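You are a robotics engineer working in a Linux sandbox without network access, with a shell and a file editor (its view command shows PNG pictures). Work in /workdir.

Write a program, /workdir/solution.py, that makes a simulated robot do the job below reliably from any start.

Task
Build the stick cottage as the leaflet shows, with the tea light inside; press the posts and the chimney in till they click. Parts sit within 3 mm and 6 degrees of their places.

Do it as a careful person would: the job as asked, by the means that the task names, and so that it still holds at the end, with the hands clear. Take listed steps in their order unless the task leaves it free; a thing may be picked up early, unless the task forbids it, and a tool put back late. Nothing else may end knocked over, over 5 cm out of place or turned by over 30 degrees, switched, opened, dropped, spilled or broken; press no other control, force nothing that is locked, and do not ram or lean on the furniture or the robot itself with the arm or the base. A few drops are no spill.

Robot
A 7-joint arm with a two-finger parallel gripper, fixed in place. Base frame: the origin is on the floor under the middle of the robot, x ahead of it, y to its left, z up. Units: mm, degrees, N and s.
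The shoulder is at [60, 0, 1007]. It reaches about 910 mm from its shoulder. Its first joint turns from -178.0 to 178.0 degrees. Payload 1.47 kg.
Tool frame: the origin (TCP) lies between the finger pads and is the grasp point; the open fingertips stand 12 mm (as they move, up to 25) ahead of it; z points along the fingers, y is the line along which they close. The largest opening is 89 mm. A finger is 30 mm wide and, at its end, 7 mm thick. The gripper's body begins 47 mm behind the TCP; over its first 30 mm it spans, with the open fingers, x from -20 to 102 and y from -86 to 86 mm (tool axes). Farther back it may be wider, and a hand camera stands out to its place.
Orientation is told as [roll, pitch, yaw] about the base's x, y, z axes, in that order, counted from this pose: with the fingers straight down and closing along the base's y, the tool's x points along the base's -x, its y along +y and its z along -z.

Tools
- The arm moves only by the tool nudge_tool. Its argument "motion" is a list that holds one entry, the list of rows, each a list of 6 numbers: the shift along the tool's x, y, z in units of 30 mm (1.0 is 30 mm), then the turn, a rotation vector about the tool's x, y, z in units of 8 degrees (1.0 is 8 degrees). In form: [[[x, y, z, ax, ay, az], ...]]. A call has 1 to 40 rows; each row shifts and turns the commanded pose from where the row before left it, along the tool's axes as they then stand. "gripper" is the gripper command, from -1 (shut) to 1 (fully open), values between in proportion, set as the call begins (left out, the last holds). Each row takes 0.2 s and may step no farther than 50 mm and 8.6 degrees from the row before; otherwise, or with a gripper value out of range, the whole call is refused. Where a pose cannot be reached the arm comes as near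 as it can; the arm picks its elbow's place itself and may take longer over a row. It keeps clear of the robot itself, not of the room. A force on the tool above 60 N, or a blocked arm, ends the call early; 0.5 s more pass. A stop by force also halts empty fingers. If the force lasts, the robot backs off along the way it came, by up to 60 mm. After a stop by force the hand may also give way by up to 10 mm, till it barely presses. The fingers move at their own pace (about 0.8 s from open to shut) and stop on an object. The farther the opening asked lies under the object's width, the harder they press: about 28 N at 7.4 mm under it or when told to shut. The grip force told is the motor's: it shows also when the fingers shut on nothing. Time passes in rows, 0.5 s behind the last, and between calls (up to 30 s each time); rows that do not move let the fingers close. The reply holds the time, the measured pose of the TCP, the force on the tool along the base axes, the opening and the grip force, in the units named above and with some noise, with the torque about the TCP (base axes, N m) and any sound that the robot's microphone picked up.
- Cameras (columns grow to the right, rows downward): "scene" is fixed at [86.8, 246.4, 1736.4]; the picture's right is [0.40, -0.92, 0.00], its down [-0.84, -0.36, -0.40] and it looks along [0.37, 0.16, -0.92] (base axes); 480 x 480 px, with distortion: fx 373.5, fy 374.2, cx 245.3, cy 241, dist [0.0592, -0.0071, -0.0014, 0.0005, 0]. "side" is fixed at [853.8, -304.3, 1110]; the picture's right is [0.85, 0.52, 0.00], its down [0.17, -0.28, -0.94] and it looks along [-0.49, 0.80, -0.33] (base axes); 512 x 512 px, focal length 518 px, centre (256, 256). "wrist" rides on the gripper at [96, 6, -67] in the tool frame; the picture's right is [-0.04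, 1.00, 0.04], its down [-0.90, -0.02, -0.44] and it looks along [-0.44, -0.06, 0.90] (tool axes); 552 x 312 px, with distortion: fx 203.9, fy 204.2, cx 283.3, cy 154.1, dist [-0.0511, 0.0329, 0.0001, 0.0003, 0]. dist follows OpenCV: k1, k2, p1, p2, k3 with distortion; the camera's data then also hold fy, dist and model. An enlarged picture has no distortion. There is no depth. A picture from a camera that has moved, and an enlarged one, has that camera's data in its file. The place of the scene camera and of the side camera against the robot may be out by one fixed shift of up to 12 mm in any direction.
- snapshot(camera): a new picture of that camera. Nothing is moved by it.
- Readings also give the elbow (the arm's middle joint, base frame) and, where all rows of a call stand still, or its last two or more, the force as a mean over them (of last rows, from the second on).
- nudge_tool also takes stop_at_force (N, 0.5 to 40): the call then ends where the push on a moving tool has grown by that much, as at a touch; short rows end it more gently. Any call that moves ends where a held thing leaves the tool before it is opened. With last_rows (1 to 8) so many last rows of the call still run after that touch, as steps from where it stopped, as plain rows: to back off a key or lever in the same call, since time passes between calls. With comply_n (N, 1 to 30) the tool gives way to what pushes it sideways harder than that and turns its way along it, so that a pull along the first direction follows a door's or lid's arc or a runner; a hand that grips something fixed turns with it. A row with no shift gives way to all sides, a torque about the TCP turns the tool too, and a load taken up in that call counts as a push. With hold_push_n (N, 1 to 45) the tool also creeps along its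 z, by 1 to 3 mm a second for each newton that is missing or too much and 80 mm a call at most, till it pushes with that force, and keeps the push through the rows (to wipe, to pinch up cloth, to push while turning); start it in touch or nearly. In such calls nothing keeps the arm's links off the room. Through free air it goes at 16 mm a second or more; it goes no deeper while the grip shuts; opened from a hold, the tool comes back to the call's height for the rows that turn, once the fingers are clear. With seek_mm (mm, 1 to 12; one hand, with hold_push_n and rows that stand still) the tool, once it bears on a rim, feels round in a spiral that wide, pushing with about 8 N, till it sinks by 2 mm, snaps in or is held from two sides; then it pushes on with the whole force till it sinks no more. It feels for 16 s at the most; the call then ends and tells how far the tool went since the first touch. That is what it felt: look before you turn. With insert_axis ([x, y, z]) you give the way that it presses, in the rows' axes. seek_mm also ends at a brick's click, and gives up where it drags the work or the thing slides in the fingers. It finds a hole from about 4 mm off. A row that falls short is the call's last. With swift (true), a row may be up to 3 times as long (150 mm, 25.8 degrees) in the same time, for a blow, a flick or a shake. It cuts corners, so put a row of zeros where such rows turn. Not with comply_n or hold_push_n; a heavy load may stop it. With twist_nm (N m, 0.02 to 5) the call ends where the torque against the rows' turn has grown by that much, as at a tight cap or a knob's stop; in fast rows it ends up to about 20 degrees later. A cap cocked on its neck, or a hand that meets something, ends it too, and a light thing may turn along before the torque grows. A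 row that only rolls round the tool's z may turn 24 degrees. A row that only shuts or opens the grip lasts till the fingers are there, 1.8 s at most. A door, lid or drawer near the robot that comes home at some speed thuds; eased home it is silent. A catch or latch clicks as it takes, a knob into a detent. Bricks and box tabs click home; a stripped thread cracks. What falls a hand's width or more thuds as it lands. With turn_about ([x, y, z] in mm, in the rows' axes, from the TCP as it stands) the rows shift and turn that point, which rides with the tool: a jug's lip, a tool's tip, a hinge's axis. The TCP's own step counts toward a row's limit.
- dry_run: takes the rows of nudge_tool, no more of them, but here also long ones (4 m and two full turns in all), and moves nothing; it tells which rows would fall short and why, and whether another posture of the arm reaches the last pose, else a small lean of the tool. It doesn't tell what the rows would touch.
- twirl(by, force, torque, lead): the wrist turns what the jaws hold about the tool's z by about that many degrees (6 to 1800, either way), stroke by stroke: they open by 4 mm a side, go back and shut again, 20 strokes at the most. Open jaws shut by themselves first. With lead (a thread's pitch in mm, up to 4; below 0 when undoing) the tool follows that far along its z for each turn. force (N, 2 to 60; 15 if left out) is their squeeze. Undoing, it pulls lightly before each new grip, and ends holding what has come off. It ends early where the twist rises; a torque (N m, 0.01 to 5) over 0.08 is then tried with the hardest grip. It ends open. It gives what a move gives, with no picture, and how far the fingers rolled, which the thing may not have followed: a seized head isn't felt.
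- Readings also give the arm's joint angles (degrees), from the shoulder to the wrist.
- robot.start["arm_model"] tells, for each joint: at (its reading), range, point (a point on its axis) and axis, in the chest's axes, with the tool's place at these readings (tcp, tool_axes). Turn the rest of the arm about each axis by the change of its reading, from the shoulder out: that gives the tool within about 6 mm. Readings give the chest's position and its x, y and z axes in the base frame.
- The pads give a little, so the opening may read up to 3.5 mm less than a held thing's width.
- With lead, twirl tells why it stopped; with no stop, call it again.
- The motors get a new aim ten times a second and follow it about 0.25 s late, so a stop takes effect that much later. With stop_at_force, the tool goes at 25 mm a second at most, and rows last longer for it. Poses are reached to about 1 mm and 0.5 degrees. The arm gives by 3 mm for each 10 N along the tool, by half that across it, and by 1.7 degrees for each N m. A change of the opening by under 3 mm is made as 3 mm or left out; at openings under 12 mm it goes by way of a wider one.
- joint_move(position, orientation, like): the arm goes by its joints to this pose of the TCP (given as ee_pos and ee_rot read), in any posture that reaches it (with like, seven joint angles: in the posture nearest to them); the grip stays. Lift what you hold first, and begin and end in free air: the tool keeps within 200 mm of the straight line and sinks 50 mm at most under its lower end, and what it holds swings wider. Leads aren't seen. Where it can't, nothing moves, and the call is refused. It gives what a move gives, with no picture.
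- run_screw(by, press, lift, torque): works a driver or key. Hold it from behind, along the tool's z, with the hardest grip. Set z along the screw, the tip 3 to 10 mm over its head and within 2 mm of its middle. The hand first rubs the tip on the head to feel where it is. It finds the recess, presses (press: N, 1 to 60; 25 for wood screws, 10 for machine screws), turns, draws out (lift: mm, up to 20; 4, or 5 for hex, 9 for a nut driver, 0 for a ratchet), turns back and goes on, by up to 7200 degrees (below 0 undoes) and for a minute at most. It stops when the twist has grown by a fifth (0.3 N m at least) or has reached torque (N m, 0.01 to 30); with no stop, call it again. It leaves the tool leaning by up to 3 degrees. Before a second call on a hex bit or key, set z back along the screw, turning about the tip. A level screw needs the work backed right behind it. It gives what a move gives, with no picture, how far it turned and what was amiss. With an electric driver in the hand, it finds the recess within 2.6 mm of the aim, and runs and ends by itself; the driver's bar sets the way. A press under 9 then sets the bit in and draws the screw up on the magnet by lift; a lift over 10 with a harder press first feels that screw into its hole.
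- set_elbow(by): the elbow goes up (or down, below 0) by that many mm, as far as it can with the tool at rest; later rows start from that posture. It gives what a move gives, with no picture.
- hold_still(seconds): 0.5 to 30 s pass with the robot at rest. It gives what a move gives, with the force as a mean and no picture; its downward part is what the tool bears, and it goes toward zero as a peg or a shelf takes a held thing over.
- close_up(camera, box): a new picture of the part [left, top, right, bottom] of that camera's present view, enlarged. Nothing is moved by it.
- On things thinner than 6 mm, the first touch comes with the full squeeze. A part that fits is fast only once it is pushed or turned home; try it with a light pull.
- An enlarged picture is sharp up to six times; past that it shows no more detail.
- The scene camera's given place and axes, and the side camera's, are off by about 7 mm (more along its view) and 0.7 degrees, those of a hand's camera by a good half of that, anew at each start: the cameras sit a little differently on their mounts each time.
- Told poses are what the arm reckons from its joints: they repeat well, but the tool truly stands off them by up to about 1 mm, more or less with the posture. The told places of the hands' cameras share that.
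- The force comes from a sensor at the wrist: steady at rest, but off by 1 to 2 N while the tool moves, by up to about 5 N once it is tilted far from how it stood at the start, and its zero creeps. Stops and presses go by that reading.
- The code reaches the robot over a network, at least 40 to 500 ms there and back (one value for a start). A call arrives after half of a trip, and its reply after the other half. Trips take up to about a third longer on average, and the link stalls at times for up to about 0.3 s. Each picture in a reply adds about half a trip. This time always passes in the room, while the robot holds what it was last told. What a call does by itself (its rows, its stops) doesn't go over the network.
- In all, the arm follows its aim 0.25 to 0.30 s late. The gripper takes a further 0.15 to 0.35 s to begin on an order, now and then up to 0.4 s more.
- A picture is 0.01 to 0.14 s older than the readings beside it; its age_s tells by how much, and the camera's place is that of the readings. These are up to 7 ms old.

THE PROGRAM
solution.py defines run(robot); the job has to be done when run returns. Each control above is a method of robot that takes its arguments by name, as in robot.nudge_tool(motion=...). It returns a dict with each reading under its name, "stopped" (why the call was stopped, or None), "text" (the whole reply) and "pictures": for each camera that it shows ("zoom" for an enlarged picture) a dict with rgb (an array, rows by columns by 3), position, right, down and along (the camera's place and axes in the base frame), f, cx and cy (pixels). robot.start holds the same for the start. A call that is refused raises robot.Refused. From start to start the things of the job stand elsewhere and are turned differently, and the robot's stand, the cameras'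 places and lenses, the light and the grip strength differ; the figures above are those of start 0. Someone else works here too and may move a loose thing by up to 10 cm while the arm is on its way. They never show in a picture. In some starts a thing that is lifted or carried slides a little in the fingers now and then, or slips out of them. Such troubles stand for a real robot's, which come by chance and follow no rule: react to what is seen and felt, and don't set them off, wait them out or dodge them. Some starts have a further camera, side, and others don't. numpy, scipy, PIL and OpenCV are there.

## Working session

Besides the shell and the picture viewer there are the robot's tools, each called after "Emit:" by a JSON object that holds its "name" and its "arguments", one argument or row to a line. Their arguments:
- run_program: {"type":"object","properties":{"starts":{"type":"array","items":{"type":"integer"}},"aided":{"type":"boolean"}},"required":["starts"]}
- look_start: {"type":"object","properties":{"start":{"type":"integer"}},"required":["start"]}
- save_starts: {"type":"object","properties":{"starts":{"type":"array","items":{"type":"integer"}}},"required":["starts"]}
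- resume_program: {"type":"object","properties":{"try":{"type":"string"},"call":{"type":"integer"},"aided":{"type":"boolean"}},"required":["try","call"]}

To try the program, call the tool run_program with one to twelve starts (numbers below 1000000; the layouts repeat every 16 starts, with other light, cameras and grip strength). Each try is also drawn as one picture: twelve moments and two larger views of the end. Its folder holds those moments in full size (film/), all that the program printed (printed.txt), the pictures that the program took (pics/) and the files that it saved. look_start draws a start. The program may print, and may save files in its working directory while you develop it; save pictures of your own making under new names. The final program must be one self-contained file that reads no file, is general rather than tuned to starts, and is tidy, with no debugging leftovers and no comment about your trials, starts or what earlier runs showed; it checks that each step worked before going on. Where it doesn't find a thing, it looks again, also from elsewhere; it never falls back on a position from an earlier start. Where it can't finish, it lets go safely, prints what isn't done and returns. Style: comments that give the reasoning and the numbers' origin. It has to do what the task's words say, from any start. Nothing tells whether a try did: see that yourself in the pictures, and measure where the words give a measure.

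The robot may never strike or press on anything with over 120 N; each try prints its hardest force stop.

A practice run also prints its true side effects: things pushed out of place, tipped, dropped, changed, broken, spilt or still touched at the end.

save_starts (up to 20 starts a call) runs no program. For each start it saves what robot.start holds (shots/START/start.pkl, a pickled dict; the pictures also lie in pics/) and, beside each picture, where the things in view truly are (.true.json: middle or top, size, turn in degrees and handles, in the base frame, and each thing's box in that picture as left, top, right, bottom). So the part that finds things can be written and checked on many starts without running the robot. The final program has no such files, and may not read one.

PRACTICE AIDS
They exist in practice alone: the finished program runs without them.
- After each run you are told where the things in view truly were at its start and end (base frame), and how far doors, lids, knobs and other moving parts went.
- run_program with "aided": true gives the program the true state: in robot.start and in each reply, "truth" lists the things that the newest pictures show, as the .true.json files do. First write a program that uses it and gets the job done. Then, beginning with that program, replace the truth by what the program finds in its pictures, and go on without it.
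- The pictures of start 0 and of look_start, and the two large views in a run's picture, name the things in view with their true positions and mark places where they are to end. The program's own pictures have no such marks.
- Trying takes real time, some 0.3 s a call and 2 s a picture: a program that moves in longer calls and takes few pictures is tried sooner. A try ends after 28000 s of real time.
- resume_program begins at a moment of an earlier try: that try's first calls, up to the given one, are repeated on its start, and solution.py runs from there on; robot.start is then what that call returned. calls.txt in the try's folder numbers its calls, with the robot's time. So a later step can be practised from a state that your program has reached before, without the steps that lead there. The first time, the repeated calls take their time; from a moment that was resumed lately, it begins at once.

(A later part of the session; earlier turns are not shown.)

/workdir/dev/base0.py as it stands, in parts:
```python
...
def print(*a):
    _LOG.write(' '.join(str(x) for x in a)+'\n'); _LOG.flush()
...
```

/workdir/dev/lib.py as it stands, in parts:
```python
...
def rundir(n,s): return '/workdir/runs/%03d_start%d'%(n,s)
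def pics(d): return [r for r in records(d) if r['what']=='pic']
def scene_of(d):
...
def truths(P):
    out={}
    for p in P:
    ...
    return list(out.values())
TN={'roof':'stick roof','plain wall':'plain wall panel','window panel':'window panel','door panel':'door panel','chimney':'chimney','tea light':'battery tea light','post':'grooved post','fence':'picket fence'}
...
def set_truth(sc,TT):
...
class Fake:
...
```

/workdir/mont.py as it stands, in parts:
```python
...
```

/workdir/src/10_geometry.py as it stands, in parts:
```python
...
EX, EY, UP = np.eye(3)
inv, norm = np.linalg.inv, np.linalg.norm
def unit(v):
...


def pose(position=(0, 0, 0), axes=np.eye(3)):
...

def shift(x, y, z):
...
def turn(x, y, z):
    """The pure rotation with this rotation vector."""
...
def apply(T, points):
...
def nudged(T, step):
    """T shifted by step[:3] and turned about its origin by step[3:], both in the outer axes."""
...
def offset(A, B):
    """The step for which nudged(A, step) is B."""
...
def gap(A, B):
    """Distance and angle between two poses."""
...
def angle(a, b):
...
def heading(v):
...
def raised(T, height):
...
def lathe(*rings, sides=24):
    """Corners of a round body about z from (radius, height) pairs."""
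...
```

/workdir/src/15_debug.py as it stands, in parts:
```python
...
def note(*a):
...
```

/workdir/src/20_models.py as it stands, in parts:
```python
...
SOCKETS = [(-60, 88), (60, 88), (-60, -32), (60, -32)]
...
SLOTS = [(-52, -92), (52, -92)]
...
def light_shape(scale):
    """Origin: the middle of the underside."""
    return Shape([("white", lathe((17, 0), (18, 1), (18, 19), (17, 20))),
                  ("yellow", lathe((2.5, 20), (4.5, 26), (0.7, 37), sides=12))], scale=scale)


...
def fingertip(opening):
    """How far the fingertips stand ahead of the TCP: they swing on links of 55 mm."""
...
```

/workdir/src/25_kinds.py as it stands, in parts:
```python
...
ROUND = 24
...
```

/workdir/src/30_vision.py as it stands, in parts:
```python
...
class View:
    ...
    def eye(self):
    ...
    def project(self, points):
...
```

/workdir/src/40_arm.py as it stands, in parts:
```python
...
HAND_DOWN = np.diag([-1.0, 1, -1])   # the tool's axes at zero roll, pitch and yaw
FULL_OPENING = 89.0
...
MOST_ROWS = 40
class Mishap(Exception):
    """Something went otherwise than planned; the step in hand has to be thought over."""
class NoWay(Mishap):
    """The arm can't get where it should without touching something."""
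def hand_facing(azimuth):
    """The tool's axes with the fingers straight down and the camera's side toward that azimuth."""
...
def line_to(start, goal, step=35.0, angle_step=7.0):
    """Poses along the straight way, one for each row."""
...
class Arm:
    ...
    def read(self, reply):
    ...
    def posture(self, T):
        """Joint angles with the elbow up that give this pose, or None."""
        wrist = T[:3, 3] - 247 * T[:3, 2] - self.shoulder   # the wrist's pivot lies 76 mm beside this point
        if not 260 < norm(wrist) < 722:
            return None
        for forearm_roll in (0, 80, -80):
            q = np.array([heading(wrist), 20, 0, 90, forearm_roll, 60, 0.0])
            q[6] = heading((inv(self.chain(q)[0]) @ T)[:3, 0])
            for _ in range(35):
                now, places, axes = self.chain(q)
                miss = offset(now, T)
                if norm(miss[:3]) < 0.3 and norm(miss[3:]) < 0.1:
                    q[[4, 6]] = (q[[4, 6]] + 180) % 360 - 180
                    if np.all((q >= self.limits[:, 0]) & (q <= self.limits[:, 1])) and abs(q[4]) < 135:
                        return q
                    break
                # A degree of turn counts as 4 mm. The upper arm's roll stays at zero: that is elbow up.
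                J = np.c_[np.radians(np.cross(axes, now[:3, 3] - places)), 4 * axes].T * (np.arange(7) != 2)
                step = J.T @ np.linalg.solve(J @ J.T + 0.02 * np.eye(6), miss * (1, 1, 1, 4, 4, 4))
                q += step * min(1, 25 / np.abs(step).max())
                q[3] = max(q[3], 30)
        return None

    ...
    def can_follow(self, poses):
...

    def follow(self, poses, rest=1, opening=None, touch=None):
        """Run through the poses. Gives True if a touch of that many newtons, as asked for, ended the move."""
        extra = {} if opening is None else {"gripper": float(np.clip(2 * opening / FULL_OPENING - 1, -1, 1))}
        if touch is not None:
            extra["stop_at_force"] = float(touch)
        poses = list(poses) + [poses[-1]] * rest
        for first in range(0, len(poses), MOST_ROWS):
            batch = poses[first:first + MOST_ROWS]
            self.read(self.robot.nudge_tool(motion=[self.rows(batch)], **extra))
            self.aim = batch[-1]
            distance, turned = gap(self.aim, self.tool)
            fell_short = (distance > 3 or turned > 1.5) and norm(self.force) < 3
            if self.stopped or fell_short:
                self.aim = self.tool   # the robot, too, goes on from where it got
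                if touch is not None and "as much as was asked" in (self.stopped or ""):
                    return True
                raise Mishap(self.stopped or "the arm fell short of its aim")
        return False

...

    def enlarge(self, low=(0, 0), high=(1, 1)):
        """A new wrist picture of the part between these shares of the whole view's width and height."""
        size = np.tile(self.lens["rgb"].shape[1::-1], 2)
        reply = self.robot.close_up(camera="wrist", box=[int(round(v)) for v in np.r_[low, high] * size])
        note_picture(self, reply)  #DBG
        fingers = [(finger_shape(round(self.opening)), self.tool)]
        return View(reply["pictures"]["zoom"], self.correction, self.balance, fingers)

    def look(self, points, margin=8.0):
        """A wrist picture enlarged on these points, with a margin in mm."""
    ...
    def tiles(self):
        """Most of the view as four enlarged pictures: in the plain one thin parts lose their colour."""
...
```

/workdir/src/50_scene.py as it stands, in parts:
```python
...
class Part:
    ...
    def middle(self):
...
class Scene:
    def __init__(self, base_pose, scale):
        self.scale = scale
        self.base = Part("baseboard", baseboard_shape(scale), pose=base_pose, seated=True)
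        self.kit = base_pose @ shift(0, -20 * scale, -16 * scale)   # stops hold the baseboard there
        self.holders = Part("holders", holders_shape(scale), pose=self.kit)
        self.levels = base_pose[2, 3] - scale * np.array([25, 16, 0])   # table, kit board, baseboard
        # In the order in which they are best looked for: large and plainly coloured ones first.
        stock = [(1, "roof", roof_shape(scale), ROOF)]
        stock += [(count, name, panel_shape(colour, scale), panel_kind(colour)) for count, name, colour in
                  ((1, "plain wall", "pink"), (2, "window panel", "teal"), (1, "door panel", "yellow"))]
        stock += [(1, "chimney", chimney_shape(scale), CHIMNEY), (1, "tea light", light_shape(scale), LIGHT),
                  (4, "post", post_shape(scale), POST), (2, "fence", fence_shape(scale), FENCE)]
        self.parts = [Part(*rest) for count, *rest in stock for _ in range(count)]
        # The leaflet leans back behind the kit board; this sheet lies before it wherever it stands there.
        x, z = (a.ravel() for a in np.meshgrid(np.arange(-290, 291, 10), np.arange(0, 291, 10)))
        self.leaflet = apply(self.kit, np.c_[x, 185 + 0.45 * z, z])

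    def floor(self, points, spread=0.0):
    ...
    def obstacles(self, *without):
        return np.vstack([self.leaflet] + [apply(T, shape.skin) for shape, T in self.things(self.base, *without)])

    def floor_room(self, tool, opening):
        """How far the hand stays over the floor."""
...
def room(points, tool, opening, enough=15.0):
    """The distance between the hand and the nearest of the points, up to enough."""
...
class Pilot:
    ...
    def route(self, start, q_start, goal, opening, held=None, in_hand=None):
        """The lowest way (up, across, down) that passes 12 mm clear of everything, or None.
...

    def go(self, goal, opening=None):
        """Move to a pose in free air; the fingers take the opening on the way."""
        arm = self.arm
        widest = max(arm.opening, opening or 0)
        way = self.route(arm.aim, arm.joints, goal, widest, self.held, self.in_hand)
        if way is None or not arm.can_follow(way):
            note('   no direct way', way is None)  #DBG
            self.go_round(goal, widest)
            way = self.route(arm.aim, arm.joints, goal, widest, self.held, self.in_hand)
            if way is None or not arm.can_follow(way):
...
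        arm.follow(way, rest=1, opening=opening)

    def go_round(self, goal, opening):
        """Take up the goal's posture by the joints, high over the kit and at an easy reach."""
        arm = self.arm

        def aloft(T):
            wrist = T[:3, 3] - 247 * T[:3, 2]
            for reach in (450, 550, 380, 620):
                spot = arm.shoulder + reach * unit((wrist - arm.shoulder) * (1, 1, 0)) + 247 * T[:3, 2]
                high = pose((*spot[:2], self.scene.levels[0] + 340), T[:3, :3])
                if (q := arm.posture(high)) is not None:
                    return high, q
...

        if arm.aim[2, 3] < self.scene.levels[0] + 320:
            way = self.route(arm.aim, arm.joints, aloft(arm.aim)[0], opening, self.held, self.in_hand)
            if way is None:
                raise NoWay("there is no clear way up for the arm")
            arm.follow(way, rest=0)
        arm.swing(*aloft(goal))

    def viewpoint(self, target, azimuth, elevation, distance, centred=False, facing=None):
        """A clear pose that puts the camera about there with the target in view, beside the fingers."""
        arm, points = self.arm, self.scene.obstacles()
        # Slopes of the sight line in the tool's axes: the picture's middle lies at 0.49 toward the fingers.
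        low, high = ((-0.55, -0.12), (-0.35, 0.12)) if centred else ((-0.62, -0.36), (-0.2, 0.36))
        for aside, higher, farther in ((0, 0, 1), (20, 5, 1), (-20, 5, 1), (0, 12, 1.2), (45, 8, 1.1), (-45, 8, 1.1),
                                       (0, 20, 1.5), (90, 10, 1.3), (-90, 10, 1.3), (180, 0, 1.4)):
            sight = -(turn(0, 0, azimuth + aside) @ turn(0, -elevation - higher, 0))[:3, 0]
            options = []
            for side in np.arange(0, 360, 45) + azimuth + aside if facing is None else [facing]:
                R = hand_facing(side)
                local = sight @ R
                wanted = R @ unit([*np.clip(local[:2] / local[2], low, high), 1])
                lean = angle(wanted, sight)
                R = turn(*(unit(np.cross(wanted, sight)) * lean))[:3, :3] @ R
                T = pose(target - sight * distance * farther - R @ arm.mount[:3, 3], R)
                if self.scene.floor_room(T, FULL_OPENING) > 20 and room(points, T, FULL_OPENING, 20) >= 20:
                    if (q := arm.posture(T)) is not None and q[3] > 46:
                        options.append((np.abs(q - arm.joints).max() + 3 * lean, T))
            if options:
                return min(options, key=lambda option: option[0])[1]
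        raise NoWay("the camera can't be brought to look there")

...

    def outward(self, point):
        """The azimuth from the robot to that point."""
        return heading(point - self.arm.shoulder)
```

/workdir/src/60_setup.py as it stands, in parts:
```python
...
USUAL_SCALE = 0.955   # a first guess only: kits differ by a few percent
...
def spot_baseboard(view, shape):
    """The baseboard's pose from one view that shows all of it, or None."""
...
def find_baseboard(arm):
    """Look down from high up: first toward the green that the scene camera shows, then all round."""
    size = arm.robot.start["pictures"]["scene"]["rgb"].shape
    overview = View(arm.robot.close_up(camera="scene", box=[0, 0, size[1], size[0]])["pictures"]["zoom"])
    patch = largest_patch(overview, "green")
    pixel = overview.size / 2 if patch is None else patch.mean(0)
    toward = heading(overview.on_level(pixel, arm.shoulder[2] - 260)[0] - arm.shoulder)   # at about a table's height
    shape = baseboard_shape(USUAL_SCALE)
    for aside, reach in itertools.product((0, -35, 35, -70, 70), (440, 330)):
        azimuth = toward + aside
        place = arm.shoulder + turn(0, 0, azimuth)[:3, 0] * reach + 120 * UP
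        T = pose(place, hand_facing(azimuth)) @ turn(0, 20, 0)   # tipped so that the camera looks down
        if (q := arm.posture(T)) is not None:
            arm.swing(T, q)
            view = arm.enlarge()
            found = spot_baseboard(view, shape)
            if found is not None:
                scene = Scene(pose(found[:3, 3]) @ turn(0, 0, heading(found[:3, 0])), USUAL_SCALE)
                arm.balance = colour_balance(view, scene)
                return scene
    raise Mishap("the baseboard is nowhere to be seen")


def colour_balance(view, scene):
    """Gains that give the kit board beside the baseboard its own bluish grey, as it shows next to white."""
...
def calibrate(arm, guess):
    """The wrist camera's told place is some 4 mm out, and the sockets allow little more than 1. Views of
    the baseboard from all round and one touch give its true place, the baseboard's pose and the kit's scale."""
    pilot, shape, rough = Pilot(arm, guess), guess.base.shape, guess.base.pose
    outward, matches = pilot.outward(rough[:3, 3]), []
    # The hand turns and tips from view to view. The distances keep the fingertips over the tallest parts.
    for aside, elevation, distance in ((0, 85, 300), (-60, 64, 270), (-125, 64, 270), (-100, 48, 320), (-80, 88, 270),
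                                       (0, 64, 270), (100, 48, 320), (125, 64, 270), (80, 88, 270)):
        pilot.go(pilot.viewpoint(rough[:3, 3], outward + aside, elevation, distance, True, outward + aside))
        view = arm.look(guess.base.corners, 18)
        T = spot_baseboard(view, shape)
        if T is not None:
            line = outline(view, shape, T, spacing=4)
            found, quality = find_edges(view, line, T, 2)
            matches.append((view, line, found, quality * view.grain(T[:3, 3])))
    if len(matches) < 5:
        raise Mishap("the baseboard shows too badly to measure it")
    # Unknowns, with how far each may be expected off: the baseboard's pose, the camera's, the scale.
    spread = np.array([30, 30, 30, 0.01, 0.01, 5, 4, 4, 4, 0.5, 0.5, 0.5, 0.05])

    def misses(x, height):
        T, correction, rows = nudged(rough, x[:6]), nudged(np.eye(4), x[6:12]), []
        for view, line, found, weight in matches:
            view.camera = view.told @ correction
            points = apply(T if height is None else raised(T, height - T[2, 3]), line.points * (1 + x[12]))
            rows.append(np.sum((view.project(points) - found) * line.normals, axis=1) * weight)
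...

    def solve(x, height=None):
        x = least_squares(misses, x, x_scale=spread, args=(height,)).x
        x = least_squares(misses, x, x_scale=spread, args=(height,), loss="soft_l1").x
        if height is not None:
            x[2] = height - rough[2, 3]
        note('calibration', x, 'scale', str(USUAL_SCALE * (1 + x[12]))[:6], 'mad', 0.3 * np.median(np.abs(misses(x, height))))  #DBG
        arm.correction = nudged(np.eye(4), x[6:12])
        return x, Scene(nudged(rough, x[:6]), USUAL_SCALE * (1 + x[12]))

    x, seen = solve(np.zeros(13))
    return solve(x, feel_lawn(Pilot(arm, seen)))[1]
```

```bash
cd /workdir && python3 - <<'EOF'
s=open('src/40_arm.py').read()
a=s.index('    def follow('); b=s.index('    def enlarge(')
s=s[:a]+'''    def follow(self, poses, rest=1, opening=None, touch=None, loaded=False):
        """Run through the poses. Gives True if a touch of that many newtons, as asked for, ended the move."""
        extra = {} if opening is None else {"gripper": float(np.clip(2 * opening / FULL_OPENING - 1, -1, 1))}
        if touch is not None:
            extra["stop_at_force"] = float(touch)
        poses = list(poses) + [poses[-1]] * rest
        for first in range(0, len(poses), MOST_ROWS):
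            batch = poses[first:first + MOST_ROWS]
            self.read(self.robot.nudge_tool(motion=[self.rows(batch)], **extra))
            # Counting the next rows from the measured pose makes up for this move's small miss.
            # Under load the arm stands off its aim by design, and that must not be made up for.
            self.aim = batch[-1] if loaded and not self.stopped else self.tool
            if touch is not None and "as much as was asked" in (self.stopped or ""):
                return True
            distance, turned = gap(batch[-1], self.tool)
            if self.stopped or not loaded and (distance > 7 or turned > 3):
                raise Mishap(self.stopped or "the arm fell short of its aim")
        return False

    def move(self, goal, step=35.0, **how):
        return self.follow(line_to(self.aim, goal, step), **how)

    def set_opening(self, opening):
        # The fingers begin up to 0.75 s late and take 0.8 s for the whole way; a call lasts 0.5 s past its rows.
        self.follow([self.aim], rest=2 + int(abs(opening - self.opening) / 20), opening=opening)

    def push(self, limit, lowest):
        """From a light touch, push straight down in small steps until a click, that force or that height
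        of the TCP; then ease off. Gives True if the force was reached."""
        start, zero, clicks, drift = self.tool, self.force, self.clicks, np.zeros(3)
        for _ in range(30):
            force = self.force - zero
            if force[2] > limit or self.clicks > clicks or self.tool[2, 3] < lowest:
                break
            # As the arm bends, the hand would wander and tip: follow the sideways force, and keep the hand's bearing.
            aside = np.clip(force, -8, 8) * (1, 1, 0)
            drift += 0.04 * aside
            down = np.clip((limit + 2 - force[2]) / 1.8, 1, 3.5)   # it gives by 1 mm for 1.8 N
            step = np.r_[drift + 0.12 * aside - down * UP, offset(self.tool, start)[3:]]
            self.follow([nudged(self.aim, step)], rest=2, loaded=True)
        reached = self.force[2] - zero[2] > limit
        self.move(self.tool, step=8)
        return reached

    def swing(self, goal, posture):
        """Go by the joints, in free air."""
        angles = Rotation.from_matrix(goal[:3, :3] @ HAND_DOWN).as_euler("xyz", True)
        try:
            self.read(self.robot.joint_move(position=goal[:3, 3].tolist(), orientation=angles.tolist(),
                                            like=posture.tolist()))
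        except self.robot.Refused as refusal:
            raise NoWay(str(refusal)) from refusal
        self.aim = self.tool
        if self.stopped:
            raise Mishap(self.stopped)

'''+s[b:]
s=s.replace("            if np.all((q >= self.limits","            if np.all((q >= self.limits")
open('src/40_arm.py','w').write(s)

s=open('src/50_scene.py').read()
s=s.replace('''        self.leaflet = apply(self.kit, np.c_[x, 185 + 0.45 * z, z])
''','''        leaflet = np.c_[x, 185 + 0.45 * z, z]
        # A wall stands at the table's left end, 650 from the kit's middle.
        y, z = (a.ravel() for a in np.meshgrid(np.arange(-400, 401, 25), np.arange(0, 601, 25)))
        self.bounds = apply(self.kit, np.vstack([leaflet, np.c_[0 * y - 630, y, z]]))
''').replace("[self.leaflet]","[self.bounds]").replace("np.arange(-290, 291, 10)","np.arange(-320, 321, 10)")
a=s.index('    def go(self'); b=s.index('    def go_round')
s=s[:a]+'''    def way_to(self, goal, opening=None, onward=()):
        """A clear way that the arm can follow, and go on from through the onward poses; or None."""
        arm = self.arm
        way = self.route(arm.aim, arm.joints, goal, max(arm.opening, opening or 0), self.held, self.in_hand)
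        note('   no route') if way is None else None  #DBG
        return way if way is not None and arm.can_follow(way + list(onward)) else None

    def go(self, goal, opening=None, onward=()):
        """Move to a pose in free air; the fingers take the opening on the way."""
        way = self.way_to(goal, opening, onward)
        if way is None:   # the elbow wanders from move to move, and may have to be set anew
            self.go_round(goal, self.arm.opening)
            way = self.way_to(goal, opening, onward)
        if way is None:
            raise NoWay("there is no clear way for the arm")
        self.arm.follow(way, opening=opening)

'''+s[b:]
a=s.index('    def viewpoint('); b=s.index('    def outward(')
s=s[:a]+'''    def viewpoints(self, target, azimuth, elevation, distance, centred, facing):
        """Clear poses that put the camera about there with the target in view, beside the fingers; best first."""
        arm, points = self.arm, self.scene.obstacles()
        # Slopes of the sight line in the tool's axes: the picture's middle lies at 0.49 toward the fingers.
        low, high = ((-0.55, -0.12), (-0.35, 0.12)) if centred else ((-0.62, -0.36), (-0.2, 0.36))
        for aside, higher, farther in ((0, 0, 1), (20, 5, 1), (-20, 5, 1), (0, 10, 1.25), (45, 8, 1.1), (-45, 8, 1.1),
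                                       (0, 20, 1.5), (90, 10, 1.3), (-90, 10, 1.3), (180, 0, 1.4)):
            sight = -(turn(0, 0, azimuth + aside) @ turn(0, -elevation - higher, 0))[:3, 0]
            options = []
            for side in np.arange(0, 360, 45) + azimuth + aside if facing is None else [facing]:
                R = hand_facing(side)
                local = sight @ R
                wanted = R @ unit([*np.clip(local[:2] / local[2], low, high), 1])
                lean = angle(wanted, sight)
                R = turn(*(unit(np.cross(wanted, sight)) * lean))[:3, :3] @ R
                T = pose(target - sight * distance * farther - R @ arm.mount[:3, 3], R)
                if self.scene.floor_room(T, FULL_OPENING) > 20 and room(points, T, FULL_OPENING, 20) >= 20:
                    if (q := arm.posture(T)) is not None and q[3] > 46:
                        options.append((np.abs(q - arm.joints).max() + 3 * lean, T))
            yield from (T for _, T in sorted(options, key=lambda option: option[0])[:2])

    def view_from(self, target, azimuth, elevation, distance, centred=False, facing=None):
        """Bring the camera to look at the target from about that side. Gives False if the arm can't."""
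        for T in self.viewpoints(target, azimuth, elevation, distance, centred, facing):
            if (way := self.way_to(T, FULL_OPENING)) is not None:
                self.arm.follow(way, opening=FULL_OPENING)
                return True
        return False

    def look_round(self, centre, distance):
        """Wide views of a place from four sides, beginning on the side where the camera is."""
        views = []
        for aside in np.array([65, 150, -150, -65]) * (1 if self.arm.joints[6] < 0 else -1):
            if self.view_from(centre, self.outward(centre) + aside, 54, distance, centred=True):
                views += self.arm.tiles()
        return views

'''+s[b:]
open('src/50_scene.py','w').write(s)

s=open('src/60_setup.py').read()
a=s.index('    # The hand turns and tips'); b=s.index('        T = spot_baseboard(view, shape)\n        if T is not None:\n            line')
s=s[:a]+'''    # Turning the hand shows where the camera sits on it; shifting it unturned, sideways and up, shows the scale.
    # The distances keep the fingertips over the tallest parts, which aren't located yet.
    for facing, aside, elevation, distance in (
            (0, 180, 80, 430), (-110, 180, 70, 430), (-110, 180, 55, 300), (-110, -50, 50, 310), (0, -90, 50, 310),
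            (0, 180, 58, 300), (0, 0, 65, 260), (0, 90, 50, 310), (110, 50, 50, 310), (110, 180, 55, 300),
            (110, 180, 70, 430)):
        if not pilot.view_from(rough[:3, 3], outward + aside, elevation, distance, facing=outward + facing):
            continue
        view = arm.look(guess.base.corners, 18)
'''+s[b:]
a=s.index('    # Unknowns, with how far'); b=s.index('    def solve(')
s=s[:a]+'''    # Unknowns, with how far each may be expected off: the baseboard's pose, the camera's, the scale,
    # and for each view what the arm's reckoning of its own pose is out by.
    spread = np.r_[30, 30, 30, 0.01, 0.01, 5, 4, 4, 4, 0.5, 0.5, 0.5, 0.05, ([0.4] * 3 + [0.06] * 3) * len(matches)]

    def misses(x, height):
        T, correction, rows = nudged(rough, x[:6]), nudged(np.eye(4), x[6:12]), []
        for (view, line, found, weight), error in zip(matches, x[13:].reshape(-1, 6)):
            view.camera = nudged(view.told, error) @ correction
            points = apply(T if height is None else raised(T, height - T[2, 3]), line.points * (1 + x[12]))
            rows.append(np.sum((view.project(points) - found) * line.normals, axis=1) * weight)
        return np.r_[np.arcsinh(np.concatenate(rows) / 0.5), x / spread]   # false edges count for less

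'''+s[b:]
s=s.replace('''        x = least_squares(misses, x, x_scale=spread, args=(height,)).x
        x = least_squares(misses, x, x_scale=spread, args=(height,), loss="soft_l1").x
''','''        x = least_squares(misses, x, x_scale=spread, args=(height,), ftol=1e-5).x
''').replace("note('calibration', x,","note('calibration', x[:13],").replace("solve(np.zeros(13))","solve(np.zeros(len(spread)))")
s=s.replace('''        if (q := arm.posture(T)) is not None:
            arm.swing(T, q)
            view = arm.enlarge()
            found = spot_baseboard(view, shape)
            if found is not None:
                scene = Scene(pose(found[:3, 3]) @ turn(0, 0, heading(found[:3, 0])), USUAL_SCALE)
                arm.balance = colour_balance(view, scene)
                return scene
''','''        if (q := arm.posture(T)) is None:
            continue
        try:
            arm.swing(T, q)
        except NoWay:
            continue
        view = arm.enlarge()
        if (found := spot_baseboard(view, shape)) is not None:
            scene = Scene(pose(found[:3, 3]) @ turn(0, 0, heading(found[:3, 0])), USUAL_SCALE)
            arm.balance = colour_balance(view, scene)
            return scene
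''')
open('src/60_setup.py','w').write(s)
s=open('src/20_models.py').read()
s=s.replace('("yellow", lathe((2.5, 20)','("wood", lathe((2.5, 20)')
open('src/20_models.py','w').write(s)
EOF
cat > src/75_planning.py <<'EOF'
# ----------------------------------------------------------------------------
# Choosing how to take a part so that the same hold can put it where it belongs.
# ----------------------------------------------------------------------------

PAD_HALF_WIDTH = 15.5
LEAST_ROOM = 2.0    # between the hand and other things
FLOOR_ROOM = 1.2    # between the fingertips and what a part lies on


@dataclass
class Plan:
    pick: np.ndarray     # the tool's pose for taking the part
    approach: float      # the opening with which the hand comes
    width: float         # of the part between the pads
    seat: np.ndarray     # the pose that the part is brought to
    short: float         # how far over that pose the hand has to let go
    release: float       # the opening with which it leaves
    cost: float


def backed_off(tool, distance):
    """The tool drawn back from a part, as nearly upward as the fingers on both sides of it allow."""
    across = tool[:3, 1]
    away = unit(UP - across[2] * across) if abs(across[2]) < 0.7 else -tool[:3, 2]
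    return pose(away * distance) @ tool


def levelled(part, T):
    """The same pose for a round part, but spun so that its y is level."""
    if part.kind.folds != ROUND or abs(T[2, 2]) > 0.99:
        return T
    return T @ turn(0, 0, heading(T[2, :3]))


def holds(kind, scale):
    """(cost, width, tool pose in the part's frame) for each grip, side of approach and place on the pads."""
    for grip, swing in itertools.product(kind.grips, range(-165, 181, 15)):
        ahead = turn(*grip.axis * swing)[:3, :3] @ -UP
        centred = pose(np.array(grip.anchor) * scale, np.c_[np.cross(grip.axis, ahead), grip.axis, ahead])
        width = grip.width * scale
        for bite, inset, side in itertools.product({grip.bite, 8, 5, 3, grip.least}, (PAD_HALF_WIDTH, 11, 8, 5, 3), (1, -1)):
            if grip.least <= bite <= grip.bite and inset >= grip.least and (side == 1 or inset < PAD_HALF_WIDTH):
                cost = grip.cost + 30 * (1 / max(bite, 2) - 1 / grip.bite) + 30 * (1 / inset - 1 / PAD_HALF_WIDTH)
                yield cost, width, centred @ shift(side * (PAD_HALF_WIDTH - inset), 0, bite - fingertip(width))


def slant(tool):
    return np.degrees(np.arccos(np.clip(-tool[..., 2, 2], -1, 1)))


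class Planner:
    def __init__(self, arm, scene, part):
        self.arm, self.scene, self.part = arm, scene, part
        self.points = scene.obstacles(part)
        self.holds = list(holds(part.kind, scene.scale))
        self.spins = np.array(part.kind.spins)

    def stand(self, tool, width, spare, shunned):
        """If the hand can be at this pose, open and leave upward: (cost, opening, joint angles)."""
        if any(distance < 40 and turned < 12 for distance, turned in (gap(tool, T) for T in shunned)):
            return None
        if self.scene.floor_room(tool, width) < FLOOR_ROOM:
            return None
        near = self.points[norm(self.points - tool[:3, 3], axis=1) < 380]
        options = []
        for play in (spare, 0.7 * spare, 3):   # on each side of the part
            opening = min(width + 2 * play, FULL_OPENING)
            if self.scene.floor_room(tool, opening) >= FLOOR_ROOM and room(near, tool, opening, 3) >= LEAST_ROOM:
                free = min(room(near, backed_off(tool, d), opening, 8) for d in (0, 10, 20, 35, 55, 80))
                if free >= LEAST_ROOM:
                    options.append((40 * (1 / free - 1 / 8) + 40 * (1 / play - 1 / spare), opening))
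                if free >= 8:
                    break
        if not options or (q := self.arm.posture(tool)) is None or self.arm.posture(raised(tool, 100)) is None:
            return None
        cost, opening = min(options)
        return cost + 0.2 * max(0, abs(q[6]) - 135) + 0.3 * max(0, 55 - q[3]), opening, q

    def plan(self, start, seat, may_drop, shunned=()):
        """The cheapest way to bring the part from one pose to another in one hold, or None.
        An upright hand, a full bite and room all round are cheap."""
        starts, seats = levelled(self.part, start) @ self.spins, levelled(self.part, seat) @ self.spins
        options = []
        for cost, width, hold in self.holds:
            picks, places = starts @ hold, seats @ hold
            picks = picks[(slant(picks) < 70) & (np.abs(picks[:, 2, 1]) < 0.55)]
            fitting = (slant(places) < 70) & (np.abs(places[:, 2, 1]) < 0.2)
            if len(picks) and fitting.any():
                cost += slant(places[fitting]).min() ** 2 / 150
                options.append((cost + slant(picks).min() ** 2 / 150, cost, width, hold, picks, seats[fitting]))
        best = None
        for least, cost, width, hold, picks, goals in sorted(options, key=lambda option: option[0]):
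            if best is not None and least > best.cost - 2:
                break
            if room(self.part.shape.skin, hold, width + 6, 2) < 1:   # the part itself is in the hand's way
                continue
            takes = [(T, *stand) for T in picks if (stand := self.stand(T, width, 9, shunned))]
            puts = []
            for goal in goals if takes else ():
                for short in (s for s in (0, 1.5, 3, 6, 12, 24, 48) if s <= may_drop):
                    if stand := self.stand(raised(goal @ hold, short), width, 5, shunned):
                        puts.append((goal, short, *stand))
                        break
            for (T, take_cost, approach, q), (goal, short, put_cost, release, p) in itertools.product(takes, puts):
                total = cost + slant(T) ** 2 / 150 + take_cost + put_cost + 3 * np.sqrt(short) + np.abs(q - p).max() / 60
                if best is None or total < best.cost:
                    best = Plan(T, approach, width, goal @ hold @ inv(T) @ start, short, release, total)
        return best


EOF
cat > dev/plans.py <<'EOF'
import sys; sys.path.insert(0,'/workdir/dev')
from lib import *
def seats(sc):
    s=sc.scale; B=lambda x,y,z=0,yaw=0: sc.base.pose@shift(x*s,y*s,z*s)@turn(0,0,yaw)
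    return [('post',B(*a)) for a in SOCKETS]+[('tea light',B(0,28,-12)),('plain wall',B(0,88,2)),('window panel',B(-60,28,2,90)),('window panel',B(60,28,2,90)),('door panel',B(0,-32,2)),('roof',B(0,28,85)),('chimney',B(0,28,156))]+[('fence',B(*a,-12)) for a in SLOTS]
for s in map(int,sys.argv[1:]):
    d=rundir(8,s); sc=scene_of(d); arm=Arm(Fake(d)); TT=truths(pics(d)); set_truth(sc,TT); out=[]
    for p in sc.parts:
        if p.name in('chimney','tea light'):
            t=[t for t in TT if t['name']==TN[p.name]][0]
            if p.name=='chimney': p.pose=pose(t['centre'])@turn(0,0,t['yaw'])@turn(0,t['tilt'],0)@pose(-p.shape.middle)
    for name,seat in seats(sc):
        p=[p for p in sc.parts if p.name==name and not p.seated][0]; t0=time.time()
        pl=Planner(arm,sc,p).plan(p.pose,seat,p.kind.entry-6)
        out.append('%s '%name[:2]+('NONE' if pl is None else 'c%.0f %.0f/%.0f s%.0f'%(pl.cost,slant(pl.pick),slant(pl.seat@inv(p.pose)@pl.pick),pl.short))+(' %.0fs'%(time.time()-t0) if time.time()-t0>2 else ''))
        p.pose=seat; p.seated=True
    print(s,'|'.join(out),flush=True)
EOF
export OMP_NUM_THREADS=1 OPENBLAS_NUM_THREADS=1; (python3 dev/plans.py 0 1 2 3 5 6 & python3 dev/plans.py 7 8 9 10 11 12; wait)
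```

```text
7 po c1 0/0 s0|po c1 0/0 s0|po c1 0/0 s0|po c1 0/0 s0|te c6 0/0 s3 3s|pl c0 0/0 s0|wi c1 0/0 s0|wi c1 0/0 s0|do c1 0/0 s0|ro c1 0/0 s0|ch c54 29/60 s0 2s|fe c33 45/45 s0 9s|fe c34 45/45 s0 8s
0 po c1 0/0 s0|po c1 0/0 s0|po c0 0/0 s0|po c1 0/0 s0|te c6 0/0 s3 4s|pl NONE 10s|wi NONE|wi c1 0/0 s0|do c1 0/0 s0|ro c1 0/0 s0|ch c41 45/45 s0|fe c34 45/45 s0 9s|fe c35 45/45 s0 9s
8 po c1 0/0 s0|po c1 0/0 s0|po c0 0/0 s0|po c1 0/0 s0|te c6 0/0 s3 2s|pl c0 0/0 s0|wi c5 15/15 s0|wi c1 0/0 s0|do c1 0/0 s0|ro c0 0/0 s0|ch c37 40/45 s0|fe c33 45/45 s0 8s|fe c34 45/45 s0 9s
1 po c1 0/0 s0|po c1 0/0 s0|po c1 0/0 s0|po c1 0/0 s0|te c6 0/0 s3 3s|pl c0 0/0 s0|wi c1 0/0 s0|wi c1 0/0 s0|do c1 0/0 s0|ro c1 0/0 s0|ch c38 25/60 s0|fe c35 45/45 s0 10s|fe c35 45/45 s0 9s
9 po c2 0/0 s0|po c1 0/0 s0|po c1 0/0 s0|po c1 0/0 s0|te c6 0/0 s3 3s|pl c14 30/30 s0|wi NONE 3s|wi c1 0/0 s0|do c1 0/0 s0|ro c1 0/0 s0|ch c15 30/30 s0|fe c32 30/30 s0 7s|fe c34 45/45 s0 9s
2 po c1 0/0 s0|po c1 0/0 s0|po c0 0/0 s0|po c1 0/0 s0|te c6 0/0 s3 2s|pl c0 0/0 s0|wi c1 0/0 s0|wi c1 0/0 s0|do c1 0/0 s0|ro c1 0/0 s0|ch NONE|fe c34 45/45 s0 8s|fe c34 30/30 s3 9s
10 po c1 0/0 s0|po c1 0/0 s0|po c1 0/0 s0|po c1 0/0 s0|te c6 0/0 s3 3s|pl c0 0/0 s0|wi c1 0/0 s0|wi c1 0/0 s0|do c1 0/0 s0|ro c0 0/0 s0|ch NONE|fe c33 45/45 s0 8s|fe c36 45/45 s0 9s
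3 po c1 0/0 s0|po c1 0/0 s0|po c0 0/0 s0|po c1 0/0 s0|te c6 0/0 s3 3s|pl c0 0/0 s0|wi c1 0/0 s0|wi c1 0/0 s0|do c1 0/0 s0|ro c4 15/15 s0|ch c34 40/45 s0|fe c36 45/45 s0 9s|fe c34 45/45 s0 10s
11 po c4 15/15 s0|po c2 0/0 s0|po c0 0/0 s0|po c1 0/0 s0|te c6 0/0 s3 4s|pl NONE 5s|wi NONE 2s|wi c1 0/0 s0|do c1 0/0 s0|ro c0 0/0 s0|ch NONE|fe c33 45/45 s0 9s|fe c34 45/45 s0 9s
5 po c1 0/0 s0|po c1 0/0 s0|po c0 0/0 s0|po c1 0/0 s0|te c6 0/0 s3|pl c4 15/15 s0|wi c32 45/45 s0|wi c1 0/0 s0|do c1 0/0 s0|ro c1 0/0 s0|ch NONE|fe c33 45/45 s0 8s|fe c34 45/45 s0 8s
12 po c1 0/0 s0|po c1 0/0 s0|po c0 0/0 s0|po c1 0/0 s0|te c6 0/0 s3 3s|pl c0 0/0 s0|wi c5 15/15 s0|wi c1 0/0 s0|do c1 0/0 s0|ro c0 0/0 s0|ch c34 40/45 s0|fe c34 45/45 s0 9s|fe c34 45/45 s0 9s
6 po c1 0/0 s0|po c1 0/0 s0|po c0 0/0 s0|po c1 0/0 s0|te c6 0/0 s3 3s|pl c9 15/15 s0|wi c33 45/45 s0|wi c1 0/0 s0|do c1 0/0 s0|ro c1 0/0 s0|ch NONE|fe c33 45/45 s0 8s|fe c34 45/45 s0 9s
```

```bash
cd /workdir && ls . src dev runs | head -150 && wc -l src/*.py dev/*.py && cat build.py
```

```text
.:
build.py
dev
mont.py
pics
plan.py
runs
shots
solution.py
src
start0
tr.py
v

dev:
base0.py
cal.py
cal0.pkl
design.py
det.py
dims.py
dims2.py
e1.py
e2.py
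e3.py
e4.py
lib.py
plans.py
rect.py
show.py

runs:
002_start0
004_start0
005_start0
006_start0
007_start13
007_start4
008_start0
008_start1
008_start10
008_start11
008_start12
008_start2
008_start3
008_start5
008_start6
008_start7
008_start8
008_start9
009_start16
009_start17
009_start18
009_start21
009_start23
009_start26
009_start27
009_start41

src:
10_geometry.py
15_debug.py
20_models.py
25_kinds.py
30_vision.py
40_arm.py
50_scene.py
60_setup.py
70_finding.py
75_planning.py
  149 src/10_geometry.py
   31 src/15_debug.py
  132 src/20_models.py
   39 src/25_kinds.py
  195 src/30_vision.py
  187 src/40_arm.py
  218 src/50_scene.py
  124 src/60_setup.py
  137 src/70_finding.py
  110 src/75_planning.py
   61 dev/base0.py
   33 dev/cal.py
   24 dev/design.py
   14 dev/det.py
   23 dev/dims.py
   21 dev/dims2.py
   22 dev/e1.py
   39 dev/e2.py
   31 dev/e3.py
    9 dev/e4.py
   47 dev/lib.py
   17 dev/plans.py
   26 dev/rect.py
   12 dev/show.py
 1701 total
import glob,sys,re
final='final' in sys.argv
extra=[a for a in sys.argv[1:] if a.endswith('.py')]
out=''
for f in sorted(glob.glob('/workdir/src/*.py')):
    if final and 'debug' in f: continue
    if extra and f.split('/')[-1].startswith('9'): continue
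    t=open(f).read()
    if final: t=''.join(l for l in t.splitlines(True) if not l.rstrip().endswith('#DBG'))
    out+=t
for e in extra: out+=open(e).read()
compile(out,'solution.py','exec')
open('/workdir/solution.py','w').write(out.rstrip()+'\n')
print(len(out.splitlines()),'lines')
```

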